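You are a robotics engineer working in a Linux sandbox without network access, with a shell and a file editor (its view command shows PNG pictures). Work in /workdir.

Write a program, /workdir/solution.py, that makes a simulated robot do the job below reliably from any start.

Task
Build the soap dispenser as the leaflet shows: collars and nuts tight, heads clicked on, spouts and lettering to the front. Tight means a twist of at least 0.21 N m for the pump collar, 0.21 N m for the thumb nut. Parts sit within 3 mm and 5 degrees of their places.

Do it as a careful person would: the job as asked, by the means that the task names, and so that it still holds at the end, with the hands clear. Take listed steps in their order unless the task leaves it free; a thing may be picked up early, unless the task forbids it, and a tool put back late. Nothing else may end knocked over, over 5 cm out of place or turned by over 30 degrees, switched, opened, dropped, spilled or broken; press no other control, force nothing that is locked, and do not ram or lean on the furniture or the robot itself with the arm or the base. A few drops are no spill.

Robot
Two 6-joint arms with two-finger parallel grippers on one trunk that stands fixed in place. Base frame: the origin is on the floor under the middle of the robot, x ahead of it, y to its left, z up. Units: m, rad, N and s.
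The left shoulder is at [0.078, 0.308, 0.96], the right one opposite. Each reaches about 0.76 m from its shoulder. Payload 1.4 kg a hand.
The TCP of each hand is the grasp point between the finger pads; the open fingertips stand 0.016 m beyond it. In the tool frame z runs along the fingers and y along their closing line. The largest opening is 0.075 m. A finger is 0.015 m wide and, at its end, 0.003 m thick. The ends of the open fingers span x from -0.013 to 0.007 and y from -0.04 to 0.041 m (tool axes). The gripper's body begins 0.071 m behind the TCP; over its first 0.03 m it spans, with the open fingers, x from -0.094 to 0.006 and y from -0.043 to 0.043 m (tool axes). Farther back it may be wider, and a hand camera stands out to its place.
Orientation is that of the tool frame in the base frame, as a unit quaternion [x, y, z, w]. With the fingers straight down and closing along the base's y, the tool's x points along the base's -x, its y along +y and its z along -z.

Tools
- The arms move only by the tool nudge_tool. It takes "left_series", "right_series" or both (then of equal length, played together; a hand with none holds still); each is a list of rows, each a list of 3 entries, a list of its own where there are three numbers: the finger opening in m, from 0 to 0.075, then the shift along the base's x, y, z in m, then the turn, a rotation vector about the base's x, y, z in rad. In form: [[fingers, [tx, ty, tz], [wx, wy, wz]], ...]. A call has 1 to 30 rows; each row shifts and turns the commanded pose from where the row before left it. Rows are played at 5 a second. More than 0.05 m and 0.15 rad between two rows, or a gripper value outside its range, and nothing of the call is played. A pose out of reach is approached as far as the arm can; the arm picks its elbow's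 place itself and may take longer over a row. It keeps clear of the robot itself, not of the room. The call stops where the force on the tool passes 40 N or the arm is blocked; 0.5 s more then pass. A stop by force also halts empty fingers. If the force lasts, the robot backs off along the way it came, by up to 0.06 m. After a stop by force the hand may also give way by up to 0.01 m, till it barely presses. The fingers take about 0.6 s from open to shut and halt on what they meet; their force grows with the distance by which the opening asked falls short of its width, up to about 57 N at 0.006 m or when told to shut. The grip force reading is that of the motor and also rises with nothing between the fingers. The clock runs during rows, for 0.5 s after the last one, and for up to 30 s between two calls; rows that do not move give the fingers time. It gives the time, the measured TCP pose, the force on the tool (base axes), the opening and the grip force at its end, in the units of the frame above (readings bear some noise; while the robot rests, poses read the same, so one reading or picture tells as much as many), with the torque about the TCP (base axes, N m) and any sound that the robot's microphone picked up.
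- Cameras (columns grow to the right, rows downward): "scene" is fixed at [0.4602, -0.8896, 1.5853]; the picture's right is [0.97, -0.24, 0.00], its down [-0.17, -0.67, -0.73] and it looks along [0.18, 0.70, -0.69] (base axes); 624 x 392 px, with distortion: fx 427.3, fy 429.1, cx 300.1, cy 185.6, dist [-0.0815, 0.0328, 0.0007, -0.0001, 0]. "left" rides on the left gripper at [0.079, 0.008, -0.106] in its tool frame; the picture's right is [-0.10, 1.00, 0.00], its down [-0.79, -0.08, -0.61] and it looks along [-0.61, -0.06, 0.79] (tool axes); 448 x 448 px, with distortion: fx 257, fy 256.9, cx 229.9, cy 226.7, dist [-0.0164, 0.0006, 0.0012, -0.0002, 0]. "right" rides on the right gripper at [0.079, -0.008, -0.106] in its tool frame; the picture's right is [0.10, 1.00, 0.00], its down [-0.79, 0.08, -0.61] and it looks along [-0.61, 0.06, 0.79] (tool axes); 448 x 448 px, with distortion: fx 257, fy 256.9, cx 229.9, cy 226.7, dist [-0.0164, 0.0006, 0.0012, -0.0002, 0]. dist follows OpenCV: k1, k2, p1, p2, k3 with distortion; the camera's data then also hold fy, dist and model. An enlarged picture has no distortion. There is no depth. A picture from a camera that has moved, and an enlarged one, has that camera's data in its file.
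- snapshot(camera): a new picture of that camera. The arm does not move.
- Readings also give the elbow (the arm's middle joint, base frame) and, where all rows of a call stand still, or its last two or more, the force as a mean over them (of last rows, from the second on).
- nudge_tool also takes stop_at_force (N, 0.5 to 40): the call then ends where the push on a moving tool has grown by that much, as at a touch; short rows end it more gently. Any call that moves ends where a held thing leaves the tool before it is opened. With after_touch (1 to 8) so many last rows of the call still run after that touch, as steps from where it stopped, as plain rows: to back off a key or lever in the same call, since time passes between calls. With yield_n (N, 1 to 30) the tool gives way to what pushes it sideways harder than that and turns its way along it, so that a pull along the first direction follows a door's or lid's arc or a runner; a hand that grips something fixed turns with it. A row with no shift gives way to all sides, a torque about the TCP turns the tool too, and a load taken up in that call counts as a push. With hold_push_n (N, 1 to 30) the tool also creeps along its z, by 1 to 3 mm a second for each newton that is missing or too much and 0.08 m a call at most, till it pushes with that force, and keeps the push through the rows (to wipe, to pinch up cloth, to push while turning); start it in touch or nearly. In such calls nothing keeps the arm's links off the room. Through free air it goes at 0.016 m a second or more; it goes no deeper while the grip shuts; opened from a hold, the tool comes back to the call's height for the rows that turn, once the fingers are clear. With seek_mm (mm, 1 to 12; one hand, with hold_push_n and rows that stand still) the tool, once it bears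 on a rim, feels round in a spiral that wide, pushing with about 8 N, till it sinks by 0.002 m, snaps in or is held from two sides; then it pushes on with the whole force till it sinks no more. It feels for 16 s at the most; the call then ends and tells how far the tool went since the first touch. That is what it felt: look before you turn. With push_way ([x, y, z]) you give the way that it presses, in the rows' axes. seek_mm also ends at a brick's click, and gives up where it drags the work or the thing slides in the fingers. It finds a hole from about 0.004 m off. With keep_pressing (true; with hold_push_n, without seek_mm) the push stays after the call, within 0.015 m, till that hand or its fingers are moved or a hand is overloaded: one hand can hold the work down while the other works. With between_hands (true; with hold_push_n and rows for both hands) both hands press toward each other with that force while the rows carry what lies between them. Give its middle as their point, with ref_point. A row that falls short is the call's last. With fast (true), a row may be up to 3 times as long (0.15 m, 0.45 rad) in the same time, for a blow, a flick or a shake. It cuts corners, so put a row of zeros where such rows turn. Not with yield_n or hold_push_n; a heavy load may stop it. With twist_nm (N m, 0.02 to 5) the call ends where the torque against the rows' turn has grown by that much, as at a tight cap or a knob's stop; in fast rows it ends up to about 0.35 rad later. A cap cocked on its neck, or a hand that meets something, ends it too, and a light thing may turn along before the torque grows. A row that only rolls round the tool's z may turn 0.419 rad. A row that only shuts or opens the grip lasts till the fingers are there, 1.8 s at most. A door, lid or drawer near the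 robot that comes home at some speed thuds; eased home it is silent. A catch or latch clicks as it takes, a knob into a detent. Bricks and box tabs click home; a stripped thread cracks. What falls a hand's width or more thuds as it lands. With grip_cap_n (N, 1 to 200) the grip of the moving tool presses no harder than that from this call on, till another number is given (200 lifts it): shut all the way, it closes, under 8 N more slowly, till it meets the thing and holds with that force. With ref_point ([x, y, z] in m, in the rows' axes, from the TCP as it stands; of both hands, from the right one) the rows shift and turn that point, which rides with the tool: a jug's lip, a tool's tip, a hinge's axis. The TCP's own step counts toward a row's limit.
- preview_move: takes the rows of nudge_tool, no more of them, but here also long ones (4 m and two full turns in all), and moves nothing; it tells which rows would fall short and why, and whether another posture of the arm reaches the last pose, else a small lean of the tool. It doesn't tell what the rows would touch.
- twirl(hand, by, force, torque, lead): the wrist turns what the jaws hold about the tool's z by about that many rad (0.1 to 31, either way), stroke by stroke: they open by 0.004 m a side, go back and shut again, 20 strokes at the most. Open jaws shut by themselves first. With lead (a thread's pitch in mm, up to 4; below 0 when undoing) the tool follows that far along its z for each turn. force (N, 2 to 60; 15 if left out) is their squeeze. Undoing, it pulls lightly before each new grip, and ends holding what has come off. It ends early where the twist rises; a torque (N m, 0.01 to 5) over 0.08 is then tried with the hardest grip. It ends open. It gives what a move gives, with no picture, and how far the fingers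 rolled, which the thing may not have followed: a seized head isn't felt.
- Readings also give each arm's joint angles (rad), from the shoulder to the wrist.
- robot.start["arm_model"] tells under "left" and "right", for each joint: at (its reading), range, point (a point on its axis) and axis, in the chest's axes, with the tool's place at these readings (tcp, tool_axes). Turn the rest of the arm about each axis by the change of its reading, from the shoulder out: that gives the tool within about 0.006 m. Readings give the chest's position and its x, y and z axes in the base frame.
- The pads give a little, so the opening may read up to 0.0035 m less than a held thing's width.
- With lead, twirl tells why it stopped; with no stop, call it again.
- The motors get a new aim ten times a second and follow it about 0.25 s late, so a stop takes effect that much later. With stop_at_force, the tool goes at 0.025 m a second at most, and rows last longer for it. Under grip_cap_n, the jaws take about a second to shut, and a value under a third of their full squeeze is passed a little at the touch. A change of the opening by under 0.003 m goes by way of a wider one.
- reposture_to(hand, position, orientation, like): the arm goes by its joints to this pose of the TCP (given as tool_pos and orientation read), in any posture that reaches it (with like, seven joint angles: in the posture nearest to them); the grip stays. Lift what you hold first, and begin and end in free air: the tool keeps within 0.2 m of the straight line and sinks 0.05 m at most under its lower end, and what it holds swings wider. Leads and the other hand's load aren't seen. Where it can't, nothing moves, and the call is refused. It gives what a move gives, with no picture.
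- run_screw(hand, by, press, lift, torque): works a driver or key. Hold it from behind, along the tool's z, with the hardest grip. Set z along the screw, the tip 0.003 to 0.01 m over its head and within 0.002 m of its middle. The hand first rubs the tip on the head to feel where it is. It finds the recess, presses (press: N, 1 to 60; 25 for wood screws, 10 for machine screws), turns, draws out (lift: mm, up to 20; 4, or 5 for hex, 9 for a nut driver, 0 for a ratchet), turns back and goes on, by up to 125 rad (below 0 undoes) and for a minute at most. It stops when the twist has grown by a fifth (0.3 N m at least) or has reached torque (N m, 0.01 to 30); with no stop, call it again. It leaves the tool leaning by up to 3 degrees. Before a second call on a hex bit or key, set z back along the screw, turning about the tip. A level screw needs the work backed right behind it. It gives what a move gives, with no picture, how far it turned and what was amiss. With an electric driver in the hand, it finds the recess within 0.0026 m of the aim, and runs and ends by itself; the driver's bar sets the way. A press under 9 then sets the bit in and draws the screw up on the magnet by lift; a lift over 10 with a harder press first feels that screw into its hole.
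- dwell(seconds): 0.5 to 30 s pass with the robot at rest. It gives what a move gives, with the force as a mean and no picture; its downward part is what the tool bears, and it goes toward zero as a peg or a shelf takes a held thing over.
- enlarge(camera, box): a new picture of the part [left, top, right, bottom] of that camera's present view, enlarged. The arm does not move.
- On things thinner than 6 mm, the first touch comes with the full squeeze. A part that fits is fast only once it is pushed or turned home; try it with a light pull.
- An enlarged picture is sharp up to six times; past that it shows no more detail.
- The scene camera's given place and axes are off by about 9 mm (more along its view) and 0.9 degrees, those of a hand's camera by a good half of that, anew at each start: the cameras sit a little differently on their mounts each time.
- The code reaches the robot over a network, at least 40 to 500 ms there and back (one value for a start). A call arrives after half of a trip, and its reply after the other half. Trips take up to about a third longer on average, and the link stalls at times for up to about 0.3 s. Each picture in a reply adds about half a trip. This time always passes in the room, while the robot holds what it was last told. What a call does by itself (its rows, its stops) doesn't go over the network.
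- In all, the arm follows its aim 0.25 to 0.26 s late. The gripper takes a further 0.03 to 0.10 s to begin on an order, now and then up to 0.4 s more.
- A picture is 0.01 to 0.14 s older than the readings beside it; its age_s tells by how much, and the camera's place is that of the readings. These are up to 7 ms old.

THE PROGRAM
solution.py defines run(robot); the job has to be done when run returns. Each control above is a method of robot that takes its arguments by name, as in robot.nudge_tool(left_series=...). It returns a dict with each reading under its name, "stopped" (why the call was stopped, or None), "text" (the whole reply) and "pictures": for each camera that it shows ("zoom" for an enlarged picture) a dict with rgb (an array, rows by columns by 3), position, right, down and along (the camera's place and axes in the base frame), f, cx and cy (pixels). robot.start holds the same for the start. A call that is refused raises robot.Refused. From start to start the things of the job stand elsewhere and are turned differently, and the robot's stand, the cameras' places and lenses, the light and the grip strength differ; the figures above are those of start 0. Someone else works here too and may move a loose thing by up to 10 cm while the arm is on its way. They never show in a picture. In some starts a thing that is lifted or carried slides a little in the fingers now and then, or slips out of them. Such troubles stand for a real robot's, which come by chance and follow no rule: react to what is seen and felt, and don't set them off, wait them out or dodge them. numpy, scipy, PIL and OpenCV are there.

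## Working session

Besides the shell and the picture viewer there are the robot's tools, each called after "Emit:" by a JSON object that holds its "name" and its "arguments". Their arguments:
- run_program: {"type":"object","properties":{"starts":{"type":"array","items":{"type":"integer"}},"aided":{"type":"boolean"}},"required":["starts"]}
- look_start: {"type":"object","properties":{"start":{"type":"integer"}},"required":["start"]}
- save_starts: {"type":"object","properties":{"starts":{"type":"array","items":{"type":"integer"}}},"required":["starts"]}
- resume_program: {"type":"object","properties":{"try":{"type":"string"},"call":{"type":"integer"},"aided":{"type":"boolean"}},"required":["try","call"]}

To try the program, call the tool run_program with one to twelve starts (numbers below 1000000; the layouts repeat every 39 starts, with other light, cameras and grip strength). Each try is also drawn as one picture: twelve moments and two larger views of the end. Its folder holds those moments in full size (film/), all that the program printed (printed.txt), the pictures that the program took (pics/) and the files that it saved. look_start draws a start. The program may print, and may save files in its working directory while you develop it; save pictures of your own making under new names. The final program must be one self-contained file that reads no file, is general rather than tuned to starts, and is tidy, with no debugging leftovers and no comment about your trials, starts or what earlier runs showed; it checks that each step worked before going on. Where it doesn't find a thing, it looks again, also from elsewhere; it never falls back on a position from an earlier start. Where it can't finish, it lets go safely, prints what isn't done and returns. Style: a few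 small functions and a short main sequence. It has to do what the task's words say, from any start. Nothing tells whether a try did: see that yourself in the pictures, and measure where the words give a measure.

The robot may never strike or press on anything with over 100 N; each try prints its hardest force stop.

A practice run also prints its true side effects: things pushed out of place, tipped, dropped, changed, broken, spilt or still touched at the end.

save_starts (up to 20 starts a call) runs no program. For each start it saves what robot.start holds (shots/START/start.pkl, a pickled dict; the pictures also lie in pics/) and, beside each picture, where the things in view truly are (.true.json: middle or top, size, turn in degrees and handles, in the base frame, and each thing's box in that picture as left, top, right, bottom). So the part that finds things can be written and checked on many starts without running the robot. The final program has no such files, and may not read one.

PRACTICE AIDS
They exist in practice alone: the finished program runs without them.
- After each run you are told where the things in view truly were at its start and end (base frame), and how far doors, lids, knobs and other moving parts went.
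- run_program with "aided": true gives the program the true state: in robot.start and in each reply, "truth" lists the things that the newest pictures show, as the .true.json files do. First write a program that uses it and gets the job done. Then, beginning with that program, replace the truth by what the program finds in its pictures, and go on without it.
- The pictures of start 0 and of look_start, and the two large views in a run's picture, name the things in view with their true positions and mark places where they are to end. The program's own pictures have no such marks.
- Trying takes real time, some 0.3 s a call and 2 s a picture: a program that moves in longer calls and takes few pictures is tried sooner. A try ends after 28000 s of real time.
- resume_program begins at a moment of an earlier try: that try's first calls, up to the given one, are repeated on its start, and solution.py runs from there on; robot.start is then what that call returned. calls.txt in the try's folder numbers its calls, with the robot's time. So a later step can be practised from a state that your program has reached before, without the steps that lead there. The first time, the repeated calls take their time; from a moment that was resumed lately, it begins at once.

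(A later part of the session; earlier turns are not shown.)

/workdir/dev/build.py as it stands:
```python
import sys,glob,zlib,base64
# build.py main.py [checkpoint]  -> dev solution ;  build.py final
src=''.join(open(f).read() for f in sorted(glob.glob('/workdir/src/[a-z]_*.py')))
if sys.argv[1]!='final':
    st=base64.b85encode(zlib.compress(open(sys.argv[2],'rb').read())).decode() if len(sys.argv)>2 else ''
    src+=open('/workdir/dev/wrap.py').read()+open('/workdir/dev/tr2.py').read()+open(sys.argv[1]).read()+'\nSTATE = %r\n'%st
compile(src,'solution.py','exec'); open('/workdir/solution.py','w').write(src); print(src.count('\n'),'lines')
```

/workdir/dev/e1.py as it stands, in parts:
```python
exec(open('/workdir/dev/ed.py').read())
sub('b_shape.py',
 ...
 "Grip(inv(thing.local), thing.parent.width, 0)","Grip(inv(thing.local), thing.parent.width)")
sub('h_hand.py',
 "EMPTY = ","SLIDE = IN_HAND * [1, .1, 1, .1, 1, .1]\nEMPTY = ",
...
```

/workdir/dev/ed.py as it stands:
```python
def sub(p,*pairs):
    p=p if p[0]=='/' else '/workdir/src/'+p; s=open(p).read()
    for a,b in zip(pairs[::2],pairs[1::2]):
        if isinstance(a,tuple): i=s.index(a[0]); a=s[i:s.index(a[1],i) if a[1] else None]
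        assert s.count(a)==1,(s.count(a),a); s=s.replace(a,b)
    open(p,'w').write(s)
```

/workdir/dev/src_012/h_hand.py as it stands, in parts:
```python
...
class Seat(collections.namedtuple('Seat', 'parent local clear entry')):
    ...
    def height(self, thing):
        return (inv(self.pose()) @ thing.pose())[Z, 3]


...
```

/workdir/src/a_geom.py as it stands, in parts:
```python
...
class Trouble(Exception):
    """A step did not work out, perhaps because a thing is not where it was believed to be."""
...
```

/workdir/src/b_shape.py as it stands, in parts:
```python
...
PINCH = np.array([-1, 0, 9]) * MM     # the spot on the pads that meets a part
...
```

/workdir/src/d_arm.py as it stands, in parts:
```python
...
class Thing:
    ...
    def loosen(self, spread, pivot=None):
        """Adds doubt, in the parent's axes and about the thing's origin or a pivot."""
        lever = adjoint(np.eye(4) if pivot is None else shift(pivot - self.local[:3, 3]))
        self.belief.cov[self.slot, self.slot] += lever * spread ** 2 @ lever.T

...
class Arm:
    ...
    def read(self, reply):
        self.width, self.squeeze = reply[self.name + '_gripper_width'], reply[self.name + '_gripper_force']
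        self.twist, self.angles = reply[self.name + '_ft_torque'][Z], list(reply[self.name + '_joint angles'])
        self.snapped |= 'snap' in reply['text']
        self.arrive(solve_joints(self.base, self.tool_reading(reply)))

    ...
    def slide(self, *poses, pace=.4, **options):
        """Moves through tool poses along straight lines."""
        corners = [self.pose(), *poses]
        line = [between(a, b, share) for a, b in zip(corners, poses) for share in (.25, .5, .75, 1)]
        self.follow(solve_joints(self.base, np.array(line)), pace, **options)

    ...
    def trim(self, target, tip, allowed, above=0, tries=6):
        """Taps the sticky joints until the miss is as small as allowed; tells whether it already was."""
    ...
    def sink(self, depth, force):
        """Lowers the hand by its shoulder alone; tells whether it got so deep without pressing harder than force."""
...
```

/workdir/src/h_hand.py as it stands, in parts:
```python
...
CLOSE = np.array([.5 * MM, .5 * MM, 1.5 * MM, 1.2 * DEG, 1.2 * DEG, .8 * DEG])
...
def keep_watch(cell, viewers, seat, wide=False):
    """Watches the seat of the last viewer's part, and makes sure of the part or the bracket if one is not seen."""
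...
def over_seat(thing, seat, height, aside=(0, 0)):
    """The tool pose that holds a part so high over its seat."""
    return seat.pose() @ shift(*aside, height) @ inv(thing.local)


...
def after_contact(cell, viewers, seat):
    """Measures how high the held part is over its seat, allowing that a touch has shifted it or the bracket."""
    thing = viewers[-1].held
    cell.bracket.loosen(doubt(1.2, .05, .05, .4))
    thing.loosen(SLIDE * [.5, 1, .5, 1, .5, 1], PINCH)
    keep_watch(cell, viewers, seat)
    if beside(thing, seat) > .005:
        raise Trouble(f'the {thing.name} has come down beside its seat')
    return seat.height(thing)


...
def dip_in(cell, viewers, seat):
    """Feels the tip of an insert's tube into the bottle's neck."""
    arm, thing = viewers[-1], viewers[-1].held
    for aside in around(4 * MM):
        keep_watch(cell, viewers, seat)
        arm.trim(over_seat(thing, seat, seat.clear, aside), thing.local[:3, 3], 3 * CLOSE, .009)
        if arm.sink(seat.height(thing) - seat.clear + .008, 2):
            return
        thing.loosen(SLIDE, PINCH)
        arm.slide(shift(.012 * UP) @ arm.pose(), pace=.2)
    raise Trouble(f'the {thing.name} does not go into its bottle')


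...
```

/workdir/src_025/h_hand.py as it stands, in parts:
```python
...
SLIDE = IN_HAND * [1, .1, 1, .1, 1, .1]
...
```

```bash
cd /workdir; for d in 028_start45 022_start46; do grep -m1 -B4 -A14 "FAILED insert" runs/$d/log.txt | grep -E "insert" | cut -c8-150; done; echo; python3 - <<'E'
import glob,re
# big truth jumps at first look before a pick
for d in sorted(glob.glob('/workdir/runs/0[23]*_*/log.txt')):
    L=open(d).read().split('\n'); on=None
    for l in L:
        m=re.search(r' pick \w+ (.*\S)',l)
        if m: on=m.group(1)
        elif on and ' fit ' in l and on in l:
            t=re.search(r'truth \[([^]]*)\]',l)
            if t:
                v=[float(x) for x in t.group(1).split()]
                if (v[0]**2+v[1]**2)**.5>28 or 'BAD' in l: print(d[14:17]+d[23:-8],on,[round(x) for x in v],'BAD' in l,end=' | ')
            on=None
E
```

```text
c518 TROUBLE in pick the insert 1 is not where it should be
c518 FAILED insert 1 : the insert 1 is not where it should be
c526 lose insert 1 
c529 find_again insert 1 
c532  discover r insert 1 sc 0.28 tint 0.93 n 64 sur 1.5 (653.1 -322.8 761.6 | -0.6 2.0 0.1) truth [-0.8  2.2 -0.7] tilt 0 0.2s
c614  fit r insert 3 OK sc 0.35 tint 1.00 n 231 sur 1.3 moved (0.82 1.19 -0.27 | -0.01 -0.18 0.54) truth [-12.1 -13.   -0.1] tilt 0 0.3s
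c616 TROUBLE in pick lost sight of the insert 3
c616 FAILED insert 3 : lost sight of the insert 3
c624  discover r insert 3 sc 0.38 tint 0.97 n 70 sur 0.6 (635.2 -360.1 761.9 | -0.3 1.6 -0.8) truth [-16.4 -12.4  -0.1] tilt 0 0.5s
c624 plan insert 3 right w13 z125 yaw -1 pitch 44 slack 0.95 -> yaw 37 pitch 45 slack 0.85 final 0.5s
c624 pick right insert 3 
c626  fit r insert 3 OK sc 0.42 tint 1.00 n 228 sur 1.0 moved (1.48 -1.04 -0.16 | -0.05 -0.82 0.63) truth [-14.1 -13.4  -0.1] tilt 0 0.3s
c628  fit r insert 3 OK sc 0.35 tint 1.00 n 226 sur 2.0 moved (1.02 -0.00 -0.89 | -0.02 -0.15 0.97) truth [-12.9 -13.4  -0.2] tilt 0 0.3s
c632  fit r insert 3 OK sc 0.36 tint 0.85 n 218 sur 0.7 moved (1.36 1.03 -0.10 | 0.53 -0.79 0.08) truth [-12.2 -12.7  -0.7] tilt 1 0.3s

02241 collar 1 [-2, -68, 0] True | 02243 head 1 [0, -76, 0] False | 02246 head 1 [-12, -79, 0] False | 02542 head 1 [-9, -77, 0] False | 02543 head 1 [2, -76, 0] False | 02547 orange plate [-34, 13, 1] False | 02547 purple plate [-26, 14, 0] False | 02547 green plate [-30, 15, 0] False | 02547 orange refill [-30, 16, 0] False | 02547 purple refill [-25, 25, 0] False | 02547 green refill [-40, 12, 2] False | 02547 lock bar [-28, 13, 1] False | 02547 head 2 [-2, -128, 0] False | 02551 head 2 [18, -127, 0] False | 02554 head 1 [-7, -77, 0] False | 02555 head 3 [67, -366, -139] False | 02839 orange refill [18, 23, 0] False | 02839 insert 1 [23, 21, 0] False | 02839 insert 2 [20, 21, -1] False | 02839 insert 3 [25, 21, 0] False | 02839 collar 1 [26, 19, 0] False | 02839 collar 2 [23, 19, 0] False | 02839 collar 3 [20, 20, 0] False | 02839 head 1 [24, 16, 0] False | 02839 head 2 [25, -124, 0] False | 02841 collar 1 [-3, -68, 0] True | 02845 head 3 [85, -363, -139] False | 02848 head 1 [2, -68, 0] False | 02850 head 2 [12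, -131, 0] False | 02852 head 1 [4, -61, 0] False | 02852 head 2 [0, 249, 9] True | 02853 collar 1 [7, -68, 0] True | 02858 head 1 [-10, -55, 0] True | 02858 head 2 [-8, 15, 0] True | 02858 head 3 [-1, 15, 0] True | 03540 collar 2 [-4, 51, 0] True | 03540 head 3 [67, -364, -139] False | 03541 head 2 [-4, -140, 0] False | 03544 collar 2 [-50, 38, 0] True | 03544 head 1 [-18, -74, 0] False | 03552 head 1 [2, -62, 0] False | 03553 head 1 [8, -68, 0] False | 03557 head 3 [-63, -374, -140] False | 03558 head 1 [-9, -80, 0] False | 03581 head 1 [-11, -78, 0] False | 03586 orange plate [-31, 13, 1] False | 03586 green plate [-29, 14, 0] False | 03586 orange refill [-29, 16, 0] False | 03586 purple refill [-24, 22, 0] False | 03586 green refill [-21, 23, 0] False | 03586 collar 2 [-6, -55, 0] True | 03590 insert 3 [20, 20, -1] False | 03590 head 1 [20, -56, 0] False | 03686 collar 2 [-6, 15, 0] True | 03720 nut 2 [-125, -459, -114] False | 03722 head 3 [37, -362, -139] False | 03724 orange refill [-45, -38, 0] True | 03726 collar 1 [-3, -78, 0] True | 03726 head 2 [-3, -147, 0] False | 03727 head 3 [40, -383, -139] False | 03781 collar 2 [-39, 35, 0] True | 03781 head 1 [-11, -78, 0] False | 
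```

```bash
cd /workdir; cat > /tmp/e4.py <<'E'
exec(open('/workdir/dev/ed.py').read())
sub('h_hand.py', ("""        keep_watch(cell, viewers, seat)
        arm.trim(over_seat(thing, seat, seat.clear, aside)""", "    raise Trouble(f'the {thing.name} does not go into its bottle')"),
"""        arm.slide(over_seat(thing, seat, seat.clear + .01, aside), pace=.2)
        keep_watch(cell, viewers, seat)
        arm.trim(over_seat(thing, seat, seat.clear, aside), thing.local[:3, 3], 3 * CLOSE, .008)
        if arm.sink(max(seat.height(thing) - seat.clear, 0) + .007, 2):
            return
        thing.loosen(SLIDE, PINCH)
""")
E
python3 /tmp/e4.py; sed -n '/^def dip_in/,/^def snap_on/p' src/h_hand.py; python3 dev/build.py dev/m7.py; rm -rf src_039; cp -r src src_039
```

```text
def dip_in(cell, viewers, seat):
    """Feels the tip of an insert's tube into the bottle's neck."""
    arm, thing = viewers[-1], viewers[-1].held
    for aside in around(4 * MM):
        arm.slide(over_seat(thing, seat, seat.clear + .01, aside), pace=.2)
        keep_watch(cell, viewers, seat)
        arm.trim(over_seat(thing, seat, seat.clear, aside), thing.local[:3, 3], 3 * CLOSE, .008)
        if arm.sink(max(seat.height(thing) - seat.clear, 0) + .007, 2):
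            return
        thing.loosen(SLIDE, PINCH)
    raise Trouble(f'the {thing.name} does not go into its bottle')


def snap_on(cell, viewers, seat):
2494 lines
```

Emit:
{"name": "run_program", "arguments": {"starts": [29,30,31,32,33,34,35,36,37,38,99,106]}}

```text
start 29: the program ran to its end; ended at 462 s after 308 calls; force stops 0; side effects: sd plate1 is still touched; picture: runs/039_start29/film.png
truly, at the start (base frame, m): dispenser bracket middle [0.513, -0.011, 0.818], turned 123.0 degrees; shampoo plate middle [0.464, 0.356, 0.773], turned -88.0 degrees; shampoo refill middle [0.647, 0.38, 0.812], turned 122.0 degrees; pump insert middle [0.595, -0.223, 0.831], turned -90.0 degrees; conditioner plate middle [0.468, 0.266, 0.773], turned -88.0 degrees; conditioner refill middle [0.521, 0.299, 0.82], turned 163.0 degrees; pump insert middle [0.595, -0.285, 0.831], turned -90.0 degrees; body wash plate middle [0.46, 0.446, 0.773], turned -88.0 degrees; body wash refill middle [0.698, 0.283, 0.812], turned 68.0 degrees; pump insert middle [0.595, -0.347, 0.831], turned -90.0 degrees; lock bar middle [0.389, 0.353, 0.77], turned -88.0 degrees; pump collar middle [0.528, -0.215, 0.766], turned -90.0 degrees; pump head middle [0.457, -0.215, 0.768], turned -90.0 degrees; pump collar middle [0.528, -0.285, 0.766], turned -90.0 degrees; pump head middle [0.457, -0.285, 0.768], turned -90.0 degrees; pump collar middle [0.528, -0.355, 0.766], turned -90.0 degrees
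truly, at the end (base frame, m): dispenser bracket middle [0.414, 0.025, 0.818], turned -92.0 degrees; shampoo plate middle [0.464, 0.356, 0.773], turned -88.0 degrees; shampoo refill middle [0.647, 0.38, 0.812], turned 122.0 degrees; pump insert middle [0.595, -0.223, 0.831], turned -90.0 degrees; conditioner plate middle [0.27, 0.366, 1.052], turned -87.0 degrees; conditioner refill middle [0.521, 0.299, 0.82], turned 163.0 degrees; pump insert middle [0.595, -0.285, 0.831], turned -90.0 degrees; body wash plate middle [0.383, -0.041, 0.78], turned -93.0 degrees; body wash refill middle [0.698, 0.283, 0.812], turned 68.0 degrees; pump insert middle [0.595, -0.347, 0.831], turned -90.0 degrees; lock bar middle [0.389, 0.353, 0.77], turned -88.0 degrees; pump collar middle [0.528, -0.215, 0.766], turned -90.0 degrees; pump head middle [0.457, -0.215, 0.768], turned -90.0 degrees; pump collar middle [0.528, -0.285, 0.766], turned -90.0 degrees; pump head middle [0.457, -0.285, 0.768], turned -90.0 degrees; pump collar middle [0.528, -0.355, 0.766], turned -90.0 degrees
c250 purple plate: the purple plate cannot be lined up with its seat
c259 purple plate: no grip brings the purple plate to its place
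c266 purple plate: no grip brings the purple plate to its place
c273 purple plate: no grip brings the purple plate to its place
c280 purple plate: no grip brings the purple plate to its place
c287 purple plate: no grip brings the purple plate to its place
c294 purple plate: no grip brings the purple plate to its place
c301 purple plate: no grip brings the purple plate to its place
Stopped, as no grip brings the purple plate to its place. Not done: purple plate, green plate, orange refill, purple refill, green refill, insert 1, insert 2, insert 3, collar 1, collar 2, collar 3, lock bar, nut 1, nut 2, head 1, head 2, head 3
t 462 calls 308 real 752

start 30: the program ran to its end; ended at 2352 s after 1573 calls; force stops 0; side effects: none; picture: runs/039_start30/film.png
truly, at the start (base frame, m): dispenser bracket middle [0.398, 0.05, 0.818], turned 71.0 degrees; shampoo plate middle [0.384, 0.373, 0.773], turned -84.0 degrees; shampoo refill middle [0.507, 0.35, 0.82], turned 117.0 degrees; pump insert middle [0.495, -0.173, 0.831], turned -90.0 degrees; conditioner plate middle [0.393, 0.284, 0.773], turned -84.0 degrees; pump insert middle [0.495, -0.235, 0.831], turned -90.0 degrees; body wash plate middle [0.374, 0.463, 0.773], turned -84.0 degrees; body wash refill middle [0.592, 0.459, 0.774], turned -171.0 degrees; pump insert middle [0.495, -0.297, 0.831], turned -90.0 degrees; lock bar middle [0.309, 0.365, 0.77], turned -84.0 degrees; pump collar middle [0.428, -0.165, 0.766], turned -90.0 degrees; pump head middle [0.357, -0.165, 0.768], turned -90.0 degrees; pump collar middle [0.428, -0.235, 0.766], turned -90.0 degrees; pump head middle [0.357, -0.235, 0.768], turned -90.0 degrees; pump collar middle [0.428, -0.305, 0.766], turned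 -90.0 degrees; pump head middle [0.357, -0.305, 0.768], turned -90.0 degrees
truly, at the end (base frame, m): dispenser bracket middle [0.392, 0.079, 0.818], turned -82.0 degrees; shampoo plate middle [0.355, 0.142, 0.78], turned -82.0 degrees; shampoo refill middle [0.389, 0.148, 0.817], turned 98.0 degrees; pump insert middle [0.397, 0.081, 0.836], turned -55.0 degrees; conditioner plate middle [0.364, 0.075, 0.78], turned -82.0 degrees; body wash plate middle [0.374, 0.007, 0.78], turned -82.0 degrees; body wash refill middle [0.407, 0.012, 0.817], turned 98.0 degrees; pump insert middle [0.407, 0.011, 0.836], turned -52.0 degrees; lock bar middle [0.397, 0.08, 0.868], turned 98.0 degrees; pump collar middle [0.398, 0.08, 0.875], turned -51.0 degrees; pump head middle [0.394, 0.01, 0.907], turned -84.0 degrees; pump collar middle [0.407, 0.012, 0.875], turned -59.0 degrees; pump head middle [0.384, 0.079, 0.907], turned -83.0 degrees; pump collar middle [0.389, 0.148, 0.875], turned -49.0 degrees; pump head middle [0.376, 0.146, 0.907], turned -83.0 degrees; thumb nut middle [0.381, 0.203, 0.879], turned -57.0 degrees
t 2352 calls 1573 real 4305

start 31: the program ran to its end; ended at 2697 s after 1545 calls; force stops 0; side effects: none; picture: runs/039_start31/film.png
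truly, at the start (base frame, m): dispenser bracket middle [0.567, 0.022, 0.818], turned 66.0 degrees; shampoo plate middle [0.528, 0.325, 0.773], turned -90.0 degrees; shampoo refill middle [0.757, 0.244, 0.774], turned -170.0 degrees; pump insert middle [0.645, -0.223, 0.831], turned -90.0 degrees; conditioner plate middle [0.528, 0.235, 0.773], turned -90.0 degrees; conditioner refill middle [0.703, 0.341, 0.812], turned 27.0 degrees; pump insert middle [0.645, -0.285, 0.831], turned -90.0 degrees; body wash plate middle [0.528, 0.415, 0.773], turned -90.0 degrees; body wash refill middle [0.58, 0.295, 0.82], turned 162.0 degrees; pump insert middle [0.645, -0.347, 0.831], turned -90.0 degrees; lock bar middle [0.453, 0.325, 0.77], turned -90.0 degrees; pump collar middle [0.578, -0.215, 0.766], turned -90.0 degrees; pump head middle [0.507, -0.215, 0.768], turned -90.0 degrees; pump collar middle [0.578, -0.285, 0.766], turned -90.0 degrees; pump head middle [0.507, -0.285, 0.768], turned -90.0 degrees; pump collar middle [0.578, -0.355, 0.766], turned -90.0 degrees
truly, at the end (base frame, m): dispenser bracket middle [0.437, -0.012, 0.818], turned -91.0 degrees; shampoo plate middle [0.411, 0.057, 0.78], turned -91.0 degrees; shampoo refill middle [0.445, 0.056, 0.817], turned -91.0 degrees; pump insert middle [0.444, -0.013, 0.836], turned -77.0 degrees; conditioner plate middle [0.41, -0.012, 0.78], turned -91.0 degrees; conditioner refill middle [0.444, -0.012, 0.817], turned -92.0 degrees; pump insert middle [0.445, 0.056, 0.836], turned -44.0 degrees; body wash plate middle [0.409, -0.08, 0.78], turned -91.0 degrees; body wash refill middle [0.443, -0.08, 0.817], turned 89.0 degrees; pump insert middle [0.444, -0.079, 0.836], turned -64.0 degrees; lock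 bar middle [0.443, -0.012, 0.868], turned 89.0 degrees; pump collar middle [0.443, -0.08, 0.875], turned -71.0 degrees; pump head middle [0.43, -0.079, 0.907], turned -90.0 degrees; pump collar middle [0.444, -0.012, 0.875], turned -73.0 degrees; pump head middle [0.431, -0.012, 0.907], turned -91.0 degrees; pump collar middle [0.445, 0.056, 0.875], turned -55.0 degrees
t 2697 calls 1545 real 4560

start 32: the program ran to its end; ended at 2660 s after 1578 calls; force stops 0; side effects: none; picture: runs/039_start32/film.png
truly, at the start (base frame, m): dispenser bracket middle [0.418, -0.152, 0.818], turned 20.0 degrees; shampoo plate middle [0.428, 0.225, 0.773], turned -90.0 degrees; shampoo refill middle [0.604, 0.316, 0.812], turned -163.0 degrees; pump insert middle [0.545, -0.323, 0.831], turned -90.0 degrees; conditioner plate middle [0.428, 0.135, 0.773], turned -90.0 degrees; conditioner refill middle [0.397, 0.038, 0.812], turned -10.0 degrees; pump insert middle [0.545, -0.385, 0.831], turned -90.0 degrees; body wash plate middle [0.428, 0.315, 0.773], turned -90.0 degrees; body wash refill middle [0.447, 0.451, 0.771], turned -163.0 degrees; pump insert middle [0.545, -0.447, 0.831], turned -90.0 degrees; lock bar middle [0.353, 0.225, 0.77], turned -90.0 degrees; pump collar middle [0.478, -0.315, 0.766], turned -90.0 degrees; pump head middle [0.407, -0.315, 0.768], turned -90.0 degrees; pump collar middle [0.478, -0.385, 0.766], turned -90.0 degrees; pump head middle [0.407, -0.385, 0.768], turned -90.0 degrees; pump collar middle [0.478, -0.455, 0.766], turned -90.0 degrees
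truly, at the end (base frame, m): dispenser bracket middle [0.403, -0.097, 0.818], turned -87.0 degrees; shampoo plate middle [0.371, -0.031, 0.78], turned -86.0 degrees; shampoo refill middle [0.405, -0.029, 0.817], turned 93.0 degrees; conditioner plate middle [0.375, -0.099, 0.78], turned -86.0 degrees; conditioner refill middle [0.409, -0.097, 0.817], turned -87.0 degrees; pump insert middle [0.409, -0.096, 0.836], turned -43.0 degrees; body wash plate middle [0.379, -0.167, 0.78], turned -86.0 degrees; body wash refill middle [0.413, -0.165, 0.817], turned 93.0 degrees; pump insert middle [0.413, -0.164, 0.836], turned -57.0 degrees; lock bar middle [0.408, -0.097, 0.868], turned -87.0 degrees; pump collar middle [0.409, -0.097, 0.875], turned -72.0 degrees; pump head middle [0.396, -0.097, 0.907], turned -87.0 degrees; pump collar middle [0.413, -0.165, 0.875], turned -88.0 degrees; pump head middle [0.4, -0.165, 0.907], turned -87.0 degrees; thumb nut middle [0.416, -0.221, 0.879], turned -70.0 degrees; wall socket switch middle [0.419, 0.641, 1.076], turned to 0.0 degrees (shut 0.0, open 14.0)
truly, parts that move: wall socket switch turns from 0 (shut) to 14 (open) degrees: 0 at the start, 0 to 0 on the way, 0 at the end
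c445 purple refill: the purple refill has come down beside its seat
t 2659 calls 1578 real 4605

start 33: the program ran to its end; ended at 2805 s after 1729 calls; force stops 1, the hardest at 40 N; side effects: none; picture: runs/039_start33/film.png
truly, at the start (base frame, m): dispenser bracket middle [0.523, -0.175, 0.818], turned 169.0 degrees; shampoo plate middle [0.518, 0.224, 0.773], turned -87.0 degrees; shampoo refill middle [0.594, 0.002, 0.812], turned 43.0 degrees; pump insert middle [0.645, -0.323, 0.831], turned -90.0 degrees; conditioner plate middle [0.522, 0.134, 0.773], turned -87.0 degrees; conditioner refill middle [0.734, 0.283, 0.812], turned 138.0 degrees; pump insert middle [0.645, -0.385, 0.831], turned -90.0 degrees; body wash plate middle [0.513, 0.314, 0.773], turned -87.0 degrees; body wash refill middle [0.724, 0.151, 0.812], turned -28.0 degrees; pump insert middle [0.645, -0.447, 0.831], turned -90.0 degrees; lock bar middle [0.443, 0.22, 0.77], turned -87.0 degrees; pump collar middle [0.578, -0.315, 0.766], turned -90.0 degrees; pump head middle [0.507, -0.315, 0.768], turned -90.0 degrees; pump collar middle [0.578, -0.385, 0.766], turned -90.0 degrees; pump head middle [0.507, -0.385, 0.768], turned -90.0 degrees; pump collar middle [0.578, -0.455, 0.766], turned -90.0 degrees
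truly, at the end (base frame, m): dispenser bracket middle [0.444, -0.071, 0.818], turned -90.0 degrees; shampoo refill middle [0.451, -0.003, 0.817], turned 89.0 degrees; pump insert middle [0.45, -0.071, 0.836], turned -68.0 degrees; conditioner plate middle [0.415, -0.072, 0.78], turned -90.0 degrees; conditioner refill middle [0.45, -0.071, 0.817], turned 89.0 degrees; pump insert middle [0.45, -0.139, 0.836], turned -48.0 degrees; body wash plate middle [0.415, -0.14, 0.78], turned -90.0 degrees; body wash refill middle [0.45, -0.139, 0.817], turned -91.0 degrees; pump insert middle [0.451, -0.003, 0.836], turned -58.0 degrees; lock bar middle [0.45, -0.071, 0.868], turned -90.0 degrees; pump collar middle [0.45, -0.071, 0.875], turned -70.0 degrees; pump head middle [0.438, -0.003, 0.907], turned -91.0 degrees; pump collar middle [0.45, -0.139, 0.875], turned -76.0 degrees; pump head middle [0.437, -0.139, 0.907], turned -91.0 degrees; pump collar middle [0.451, -0.003, 0.875], turned -72.0 degrees; pump head middle [0.437, -0.071, 0.907], turned -90.0 degrees
c527 insert 2: the insert 2 is not where it should be
c549 insert 2: the insert 2 is not where it should be
c571 insert 2: the insert 2 is not where it should be
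c592 insert 2: the right arm was stopped in row 1 (right hand): the force on the tool passed its limit at
c791 collar 1: the fingers do not get around the collar 1
c814 collar 1: the fingers do not get around the collar 1
c1203 nut 1: the nut 1 is not where it should be
t 2804 calls 1729 real 4831

start 34: the program ran to its end; ended at 2244 s after 1543 calls; force stops 0; side effects: none; picture: runs/039_start34/film.png
truly, at the start (base frame, m): dispenser bracket middle [0.45, 0.02, 0.818], turned -119.0 degrees; shampoo plate middle [0.478, 0.325, 0.773], turned -90.0 degrees; shampoo refill middle [0.597, 0.198, 0.82], turned -47.0 degrees; pump insert middle [0.595, -0.223, 0.831], turned -90.0 degrees; conditioner plate middle [0.478, 0.235, 0.773], turned -90.0 degrees; conditioner refill middle [0.651, 0.553, 0.771], turned 155.0 degrees; pump insert middle [0.595, -0.285, 0.831], turned -90.0 degrees; body wash plate middle [0.478, 0.415, 0.773], turned -90.0 degrees; body wash refill middle [0.687, 0.268, 0.812], turned 110.0 degrees; pump insert middle [0.595, -0.347, 0.831], turned -90.0 degrees; lock bar middle [0.403, 0.325, 0.77], turned -90.0 degrees; pump collar middle [0.528, -0.215, 0.766], turned -90.0 degrees; pump head middle [0.457, -0.215, 0.768], turned -90.0 degrees; pump collar middle [0.528, -0.285, 0.766], turned -90.0 degrees; pump head middle [0.457, -0.285, 0.768], turned -90.0 degrees; pump collar middle [0.528, -0.355, 0.766], turned -90.0 degrees
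truly, at the end (base frame, m): dispenser bracket middle [0.385, 0.017, 0.818], turned -94.0 degrees; shampoo plate middle [0.362, 0.088, 0.78], turned -94.0 degrees; shampoo refill middle [0.396, 0.085, 0.817], turned -94.0 degrees; pump insert middle [0.391, 0.018, 0.836], turned -65.0 degrees; conditioner plate middle [0.357, 0.02, 0.78], turned -94.0 degrees; conditioner refill middle [0.391, 0.017, 0.817], turned 85.0 degrees; pump insert middle [0.396, 0.086, 0.836], turned -50.0 degrees; body wash plate middle [0.353, -0.048, 0.78], turned -94.0 degrees; body wash refill middle [0.387, -0.051, 0.817], turned 86.0 degrees; pump insert middle [0.387, -0.051, 0.836], turned -45.0 degrees; lock bar middle [0.39, 0.017, 0.868], turned 86.0 degrees; pump collar middle [0.387, -0.051, 0.875], turned -67.0 degrees; pump head middle [0.374, -0.049, 0.907], turned -95.0 degrees; pump collar middle [0.391, 0.017, 0.875], turned -61.0 degrees; pump head middle [0.378, 0.019, 0.907], turned -95.0 degrees; pump collar middle [0.396, 0.085, 0.875], turned -64.0 degrees
c484 insert 2: the insert 2 is not where it should be
t 2244 calls 1543 real 4208

start 35: the program ran to its end; ended at 2360 s after 1556 calls; force stops 0; side effects: none; picture: runs/039_start35/film.png
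truly, at the start (base frame, m): dispenser bracket middle [0.468, -0.113, 0.818], turned -4.0 degrees; shampoo plate middle [0.477, 0.231, 0.773], turned -91.0 degrees; shampoo refill middle [0.584, 0.205, 0.82], turned 167.0 degrees; pump insert middle [0.595, -0.323, 0.831], turned -90.0 degrees; conditioner plate middle [0.475, 0.141, 0.773], turned -91.0 degrees; conditioner refill middle [0.616, 0.452, 0.774], turned 66.0 degrees; pump insert middle [0.595, -0.385, 0.831], turned -90.0 degrees; body wash plate middle [0.48, 0.321, 0.773], turned -91.0 degrees; body wash refill middle [0.608, 0.28, 0.82], turned -15.0 degrees; pump insert middle [0.595, -0.447, 0.831], turned -90.0 degrees; lock bar middle [0.402, 0.232, 0.77], turned -91.0 degrees; pump collar middle [0.528, -0.315, 0.766], turned -90.0 degrees; pump head middle [0.457, -0.315, 0.768], turned -90.0 degrees; pump collar middle [0.528, -0.385, 0.766], turned -90.0 degrees; pump head middle [0.457, -0.385, 0.768], turned -90.0 degrees; pump collar middle [0.528, -0.455, 0.766], turned -90.0 degrees
truly, at the end (base frame, m): dispenser bracket middle [0.382, -0.09, 0.818], turned -87.0 degrees; shampoo plate middle [0.35, -0.024, 0.78], turned -86.0 degrees; shampoo refill middle [0.384, -0.022, 0.817], turned 93.0 degrees; pump insert middle [0.388, -0.089, 0.836], turned -59.0 degrees; conditioner plate middle [0.354, -0.093, 0.78], turned -86.0 degrees; conditioner refill middle [0.388, -0.09, 0.817], turned -87.0 degrees; body wash plate middle [0.358, -0.16, 0.78], turned -86.0 degrees; body wash refill middle [0.392, -0.158, 0.817], turned -87.0 degrees; pump insert middle [0.392, -0.157, 0.836], turned -55.0 degrees; lock bar middle [0.388, -0.089, 0.868], turned -87.0 degrees; pump collar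 middle [0.392, -0.158, 0.875], turned -83.0 degrees; pump head middle [0.379, -0.158, 0.908], turned -87.0 degrees; pump collar middle [0.388, -0.09, 0.875], turned -70.0 degrees; pump head middle [0.372, -0.022, 0.907], turned -87.0 degrees; pump collar middle [0.384, -0.022, 0.875], turned -70.0 degrees; pump head middle [0.375, -0.09, 0.908], turned -87.0 degrees
t 2360 calls 1556 real 4291

start 36: the program ran to its end; ended at 2339 s after 1517 calls; force stops 0; side effects: none; picture: runs/039_start36/film.png
truly, at the start (base frame, m): dispenser bracket middle [0.468, 0.012, 0.818], turned 21.0 degrees; shampoo plate middle [0.471, 0.279, 0.773], turned -87.0 degrees; shampoo refill middle [0.68, 0.23, 0.771], turned -79.0 degrees; pump insert middle [0.595, -0.273, 0.831], turned -90.0 degrees; conditioner plate middle [0.476, 0.189, 0.773], turned -87.0 degrees; conditioner refill middle [0.672, 0.307, 0.812], turned 3.0 degrees; pump insert middle [0.595, -0.335, 0.831], turned -90.0 degrees; body wash plate middle [0.466, 0.369, 0.773], turned -87.0 degrees; body wash refill middle [0.549, 0.2, 0.82], turned 170.0 degrees; pump insert middle [0.595, -0.397, 0.831], turned -90.0 degrees; lock bar middle [0.396, 0.275, 0.77], turned -87.0 degrees; pump collar middle [0.528, -0.265, 0.766], turned -90.0 degrees; pump head middle [0.457, -0.265, 0.768], turned -90.0 degrees; pump collar middle [0.528, -0.335, 0.766], turned -90.0 degrees; pump head middle [0.457, -0.335, 0.768], turned -90.0 degrees; pump collar middle [0.528, -0.405, 0.766], turned -90.0 degrees
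truly, at the end (base frame, m): dispenser bracket middle [0.384, -0.049, 0.818], turned -84.0 degrees; shampoo plate middle [0.348, 0.015, 0.78], turned -84.0 degrees; shampoo refill middle [0.383, 0.019, 0.817], turned -84.0 degrees; pump insert middle [0.384, 0.019, 0.836], turned -35.0 degrees; conditioner plate middle [0.356, -0.052, 0.78], turned -83.0 degrees; conditioner refill middle [0.391, -0.048, 0.817], turned -84.0 degrees; pump insert middle [0.391, -0.048, 0.836], turned -55.0 degrees; body wash plate middle [0.363, -0.12, 0.78], turned -84.0 degrees; body wash refill middle [0.398, -0.116, 0.817], turned 96.0 degrees; pump insert middle [0.398, -0.116, 0.836], turned -54.0 degrees; lock bar middle [0.389, -0.048, 0.868], turned -84.0 degrees; pump collar middle [0.398, -0.116, 0.875], turned -86.0 degrees; pump head middle [0.385, -0.117, 0.908], turned -84.0 degrees; pump collar middle [0.383, 0.019, 0.875], turned -63.0 degrees; pump head middle [0.378, -0.049, 0.907], turned -85.0 degrees; pump collar middle [0.391, -0.048, 0.875], turned -70.0 degrees
c388 green refill: the green refill is not where it should be
t 2339 calls 1517 real 4363

start 37: the program ran to its end; ended at 2548 s after 1574 calls; force stops 0; side effects: none; picture: runs/039_start37/film.png
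truly, at the start (base frame, m): dispenser bracket middle [0.468, -0.129, 0.818], turned -80.0 degrees; shampoo plate middle [0.428, 0.187, 0.773], turned -83.0 degrees; shampoo refill middle [0.627, 0.102, 0.812], turned -71.0 degrees; pump insert middle [0.545, -0.373, 0.831], turned -90.0 degrees; conditioner plate middle [0.44, 0.098, 0.773], turned -83.0 degrees; conditioner refill middle [0.469, 0.321, 0.82], turned 31.0 degrees; pump insert middle [0.545, -0.435, 0.831], turned -90.0 degrees; body wash plate middle [0.417, 0.276, 0.773], turned -83.0 degrees; body wash refill middle [0.349, -0.047, 0.812], turned -21.0 degrees; pump insert middle [0.545, -0.497, 0.831], turned -90.0 degrees; lock bar middle [0.354, 0.177, 0.77], turned -83.0 degrees; pump collar middle [0.478, -0.365, 0.766], turned -90.0 degrees; pump head middle [0.407, -0.365, 0.768], turned -90.0 degrees; pump collar middle [0.478, -0.435, 0.766], turned -90.0 degrees; pump head middle [0.407, -0.435, 0.768], turned -90.0 degrees; pump collar middle [0.478, -0.505, 0.766], turned -90.0 degrees
truly, at the end (base frame, m): dispenser bracket middle [0.428, -0.132, 0.818], turned -97.0 degrees; shampoo plate middle [0.408, -0.062, 0.78], turned -96.0 degrees; shampoo refill middle [0.442, -0.065, 0.817], turned -97.0 degrees; pump insert middle [0.427, -0.2, 0.836], turned -83.0 degrees; conditioner plate middle [0.4, -0.13, 0.78], turned -96.0 degrees; conditioner refill middle [0.435, -0.133, 0.817], turned 83.0 degrees; pump insert middle [0.435, -0.132, 0.836], turned -52.0 degrees; body wash plate middle [0.393, -0.197, 0.78], turned -96.0 degrees; body wash refill middle [0.427, -0.2, 0.817], turned -97.0 degrees; pump insert middle [0.442, -0.065, 0.836], turned -39.0 degrees; lock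 bar middle [0.434, -0.133, 0.868], turned -97.0 degrees; pump collar middle [0.434, -0.133, 0.875], turned -80.0 degrees; pump head middle [0.422, -0.131, 0.908], turned -97.0 degrees; pump collar middle [0.427, -0.2, 0.875], turned -78.0 degrees; pump head middle [0.415, -0.199, 0.908], turned -97.0 degrees; pump collar middle [0.442, -0.065, 0.875], turned -63.0 degrees
c360 orange refill: the orange refill has come down beside its seat
t 2548 calls 1574 real 4473

start 38: the program ran to its end; ended at 2318 s after 1681 calls; force stops 0; side effects: none; picture: runs/039_start38/film.png
truly, at the start (base frame, m): dispenser bracket middle [0.389, -0.037, 0.818], turned -100.0 degrees; shampoo refill middle [0.427, 0.463, 0.812], turned 142.0 degrees; pump insert middle [0.595, -0.273, 0.831], turned -90.0 degrees; conditioner plate middle [0.478, 0.185, 0.773], turned -90.0 degrees; conditioner refill middle [0.567, 0.076, 0.812], turned 62.0 degrees; pump insert middle [0.595, -0.335, 0.831], turned -90.0 degrees; body wash plate middle [0.478, 0.365, 0.773], turned -90.0 degrees; body wash refill middle [0.689, 0.359, 0.771], turned 46.0 degrees; pump insert middle [0.595, -0.397, 0.831], turned -90.0 degrees; lock bar middle [0.403, 0.275, 0.77], turned -90.0 degrees; pump collar middle [0.528, -0.265, 0.766], turned -90.0 degrees; pump head middle [0.457, -0.265, 0.768], turned -90.0 degrees; pump collar middle [0.528, -0.335, 0.766], turned -90.0 degrees; pump head middle [0.457, -0.335, 0.768], turned -90.0 degrees; pump collar middle [0.528, -0.405, 0.766], turned -90.0 degrees; pump head middle [0.457, -0.405, 0.768], turned -90.0 degrees
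truly, at the end (base frame, m): dispenser bracket middle [0.389, -0.037, 0.818], turned -100.0 degrees; shampoo refill middle [0.406, 0.029, 0.817], turned 79.0 degrees; conditioner plate middle [0.361, -0.032, 0.78], turned -100.0 degrees; conditioner refill middle [0.394, -0.038, 0.817], turned 79.0 degrees; pump insert middle [0.395, -0.038, 0.836], turned -52.0 degrees; body wash plate middle [0.349, -0.099, 0.78], turned -100.0 degrees; body wash refill middle [0.383, -0.104, 0.817], turned 80.0 degrees; pump insert middle [0.383, -0.105, 0.836], turned -39.0 degrees; lock bar middle [0.394, -0.037, 0.868], turned -100.0 degrees; pump collar middle [0.394, -0.038, 0.875], turned -76.0 degrees; pump head middle [0.37, -0.102, 0.907], turned -101.0 degrees; pump collar middle [0.383, -0.104, 0.875], turned -72.0 degrees; pump head middle [0.393, 0.032, 0.907], turned -101.0 degrees; pump collar middle [0.406, 0.029, 0.875], turned -57.0 degrees; pump head middle [0.382, -0.035, 0.907], turned -100.0 degrees; thumb nut middle [0.416, 0.084, 0.879], turned -57.0 degrees
t 2318 calls 1681 real 4268

start 99: the program ran to its end; ended at 1450 s after 868 calls; force stops 0; side effects: none; picture: runs/039_start99/film.png
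truly, at the start (base frame, m): dispenser bracket middle [0.5, 0.006, 0.818], turned -91.0 degrees; shampoo plate middle [0.516, 0.358, 0.773], turned -86.0 degrees; shampoo refill middle [0.413, 0.149, 0.812], turned -6.0 degrees; pump insert middle [0.645, -0.223, 0.831], turned -90.0 degrees; conditioner plate middle [0.523, 0.269, 0.773], turned -86.0 degrees; conditioner refill middle [0.624, 0.438, 0.82], turned -152.0 degrees; pump insert middle [0.645, -0.285, 0.831], turned -90.0 degrees; body wash plate middle [0.509, 0.448, 0.773], turned -86.0 degrees; body wash refill middle [0.75, 0.263, 0.812], turned 71.0 degrees; pump insert middle [0.645, -0.347, 0.831], turned -90.0 degrees; lock bar middle [0.441, 0.352, 0.77], turned -86.0 degrees; pump collar middle [0.578, -0.215, 0.766], turned -90.0 degrees; pump head middle [0.507, -0.215, 0.768], turned -90.0 degrees; pump collar middle [0.578, -0.285, 0.766], turned -90.0 degrees; pump head middle [0.507, -0.285, 0.768], turned -90.0 degrees; pump collar middle [0.578, -0.355, 0.766], turned -90.0 degrees
truly, at the end (base frame, m): dispenser bracket middle [0.471, 0.015, 0.818], turned -80.0 degrees; shampoo plate middle [0.432, 0.076, 0.78], turned -79.0 degrees; shampoo refill middle [0.465, 0.083, 0.817], turned -81.0 degrees; pump insert middle [0.478, 0.016, 0.836], turned -42.0 degrees; conditioner plate middle [0.444, 0.01, 0.78], turned -79.0 degrees; conditioner refill middle [0.478, 0.016, 0.817], turned 100.0 degrees; pump insert middle [0.465, 0.083, 0.836], turned -58.0 degrees; body wash plate middle [0.456, -0.058, 0.78], turned -80.0 degrees; body wash refill middle [0.49, -0.05, 0.817], turned 100.0 degrees; pump insert middle [0.491, -0.05, 0.836], turned -64.0 degrees; lock bar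 middle [0.441, 0.352, 0.77], turned -86.0 degrees; pump collar middle [0.478, 0.016, 0.884], turned -44.0 degrees; pump head middle [0.507, -0.215, 0.768], turned -90.0 degrees; pump collar middle [0.578, -0.285, 0.766], turned -90.0 degrees; pump head middle [0.507, -0.285, 0.768], turned -90.0 degrees; pump collar middle [0.465, 0.083, 0.875], turned -63.0 degrees
c745 collar 2: the fingers do not get around the collar 2
c757 collar 2: the collar 2 is not where it should be
c774 collar 2: the collar 2 is not where it should be
c799 collar 2: the fingers do not get around the collar 2
c814 collar 2: the collar 2 is not where it should be
c816 recover: the left arm was sent out of reach
c838 collar 2: the fingers do not get around the collar 2
c860 collar 2: the fingers do not get around the collar 2
Stopped, as the fingers do not get around the collar 2. Not done: collar 2, collar 3, lock bar, nut 1, nut 2, head 1, head 2, head 3
t 1450 calls 868 real 2153

start 106: the program ran to its end; ended at 2413 s after 1600 calls; force stops 0; side effects: none; picture: runs/039_start106/film.png
truly, at the start (base frame, m): dispenser bracket middle [0.59, -0.088, 0.818], turned -88.0 degrees; shampoo plate middle [0.525, 0.23, 0.773], turned -93.0 degrees; shampoo refill middle [0.446, -0.034, 0.812], turned -17.0 degrees; pump insert middle [0.645, -0.323, 0.831], turned -90.0 degrees; conditioner plate middle [0.521, 0.14, 0.773], turned -93.0 degrees; conditioner refill middle [0.762, 0.15, 0.812], turned 24.0 degrees; pump insert middle [0.645, -0.385, 0.831], turned -90.0 degrees; body wash plate middle [0.529, 0.32, 0.773], turned -93.0 degrees; body wash refill middle [0.599, 0.452, 0.771], turned -159.0 degrees; pump insert middle [0.645, -0.447, 0.831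], turned -90.0 degrees; lock bar middle [0.45, 0.234, 0.77], turned -93.0 degrees; pump collar middle [0.578, -0.315, 0.766], turned -90.0 degrees; pump head middle [0.507, -0.315, 0.768], turned -90.0 degrees; pump collar middle [0.578, -0.385, 0.766], turned -90.0 degrees; pump head middle [0.507, -0.385, 0.768], turned -90.0 degrees; pump collar middle [0.578, -0.455, 0.766], turned -90.0 degrees
truly, at the end (base frame, m): dispenser bracket middle [0.472, -0.099, 0.818], turned -88.0 degrees; shampoo plate middle [0.442, -0.032, 0.78], turned -88.0 degrees; shampoo refill middle [0.476, -0.03, 0.817], turned -88.0 degrees; pump insert middle [0.476, -0.029, 0.836], turned -59.0 degrees; conditioner plate middle [0.444, -0.1, 0.78], turned -88.0 degrees; conditioner refill middle [0.478, -0.098, 0.817], turned -89.0 degrees; pump insert middle [0.478, -0.098, 0.836], turned -45.0 degrees; body wash plate middle [0.446, -0.167, 0.78], turned -88.0 degrees; body wash refill middle [0.48, -0.166, 0.817], turned 91.0 degrees; pump insert middle [0.481, -0.166, 0.836], turned -65.0 degrees; lock bar middle [0.478, -0.098, 0.868], turned -88.0 degrees; pump collar middle [0.478, -0.098, 0.875], turned -71.0 degrees; pump head middle [0.468, -0.167, 0.907], turned -88.0 degrees; pump collar middle [0.476, -0.03, 0.875], turned -72.0 degrees; pump head middle [0.464, -0.099, 0.907], turned -88.0 degrees; pump collar middle [0.48, -0.166, 0.875], turned -88.0 degrees
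c953 lock bar: no grip brings the lock bar to its place
t 2413 calls 1600 real 4509
```

```bash
cd /workdir; ls; ls runs | tail -20; wc -l src/*.py; df -h /workdir | tail -1
```

```text
dev
pics
runs
shots
solution.py
src
src_022
src_025
src_028
src_028b
src_035
src_037
src_039
start0
037_start28
037_start56
037_start57
037_start81
038_start63
038_start80
038_start95
038_start96
039_start106
039_start29
039_start30
039_start31
039_start32
039_start33
039_start34
039_start35
039_start36
039_start37
039_start38
039_start99
   172 src/a_geom.py
   278 src/b_shape.py
   280 src/c_see.py
   331 src/d_arm.py
   199 src/e_cell.py
   251 src/f_move.py
   112 src/g_plan.py
   298 src/h_hand.py
    92 src/i_screw.py
   201 src/j_clear.py
   113 src/z_main.py
  2327 total
/dev/vda        252G  4.7G   77G   6% /
```

```bash
cd /workdir; cat src/z_main.py
```

```text
# ---------------------------------------------------------------- the job

def install(cell, thing):
    seat = cell.seats[thing]
    if not seat.holds(thing):
        goals, rise = seat.pose() @ thing.shape.turns, seat.clear + .018
        if thing.parent not in cell.arms:
            clear_way(cell, thing, goals, rise)
        if not thing.parent:
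            rake(cell, thing)
        arm, goal = bring(cell, thing, goals, rise)
        thing.local = thing.local @ inv(goal) @ seat.pose()
        push_home(cell, enter(cell, arm, seat), seat)
    if not seat.holds(thing):
        raise Trouble(f'the {thing.name} is not in its seat')
    if seat.lead:
        screw_down(cell, thing, seat)


def withdraw(cell, arm):
    """Takes a hand out of whatever it was doing; it keeps only a part that it carries."""
    arm.settle()
    if not arm.held:
        arm.grip(max(arm.opening, arm.width + .012))
    for _ in range(6):
        step = shift(.03 * UP) @ arm.pose() if arm.held else backed_off(arm.pose(), .03)
        if clearance(laden_balls(arm), arm.pose()[None], bodies_of(cell.known(arm.held))) > .02 or arm.slack(step) < 0:
            break
        arm.slide(step)
    arm.settle()


def check_bracket(cell):
    """Measures the bracket from afar, as it may have been pushed; tells whether it is seen."""
    cell.bracket.loosen(doubt(8, .2, .1, 5))
    return any(view_from(cell, arm, centre(cell.bracket), .36, 0, 20) and cell.look(arm, cell.bracket, margin=.04, least=.24)[0]
               for arm in sorted(cell.arms, key=lambda arm: arm.held is not None))


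def lose(cell, thing):
    cell.missing[thing] = np.minimum(centre(thing), [np.inf, np.inf, TABLE + .07])
    thing.forget()
    if thing is cell.bracket and any(refill.parent is thing for refill in cell.refills):
        thing.shape.core = thing.shape.core[abs(thing.shape.core[:, Y]) > .097]


def find_again(cell, thing):
    place = cell.missing[thing]
    arms = sorted(cell.arms, key=lambda arm: (arm.held is not None, np.linalg.norm(place - arm.base)))
    if not any(search_near(cell, arm, thing, place, .12) for arm in arms):
        comb(cell, [thing], table_lookouts(cell, place), on_table(cell))
    del cell.missing[thing]


def recover(cell, suspects, wanted, keep):
    """Frees the hands after a step went wrong, and finds again what has slipped from them or may have moved."""
    for arm in cell.arms:
        withdraw(cell, arm)
        if arm.held and arm.width < EMPTY:
            lose(cell, arm.held)
            arm.held = None
    for thing in suspects:
        if thing and thing.placed() and thing is not cell.bracket and thing.parent not in cell.arms:
            lose(cell, thing)
    if cell.bracket.placed() and not check_bracket(cell):
        lose(cell, cell.bracket)
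    for thing in sorted(cell.missing, key=lambda thing: thing is not cell.bracket):
        find_again(cell, thing)
    for arm in cell.arms:
        if arm.held and not (keep and arm.held in wanted):
            park(cell, arm.held)
    if wanted and cell.bar.parent is not cell.bracket and misplacement(spot_of(cell.bracket), best_spot(cell)) > 1.3:
        make_room(cell)


def persist(cell, step, *things):
    """Does a step, and after trouble recovers and goes on with it from where things then are."""
    trouble, stands = None, all(thing.shape.rests[0][Z, Z] > .9 for thing in things)
    for count in range(8):
        try:
            if trouble:
                suspects = [getattr(trouble, 'thing', None), *(thing for thing in things if not thing.parent)]
                recover(cell, suspects, things, keep=count % 2 or not stands)
            return step(cell, *things)
        except cell.troubles as problem:
            trouble = problem
    raise trouble


def clear_hands(cell):
    for arm in cell.arms:
        with contextlib.suppress(*cell.troubles):
            withdraw(cell, arm)
            if arm.held and arm.width > EMPTY:
                park(cell, arm.held)
        with contextlib.suppress(*cell.troubles):
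            go(cell, arm, home(arm))


def run(robot):
    cell = Cell(robot)
    parts = list(cell.seats)
    try:
        persist(cell, survey)
        persist(cell, make_room)
        while parts:
            persist(cell, install, parts[0])
            del parts[0]
    except cell.troubles as trouble:
        print(f'Stopped, as {trouble}. Not done:', ', '.join(part.name for part in parts))
    clear_hands(cell)
```

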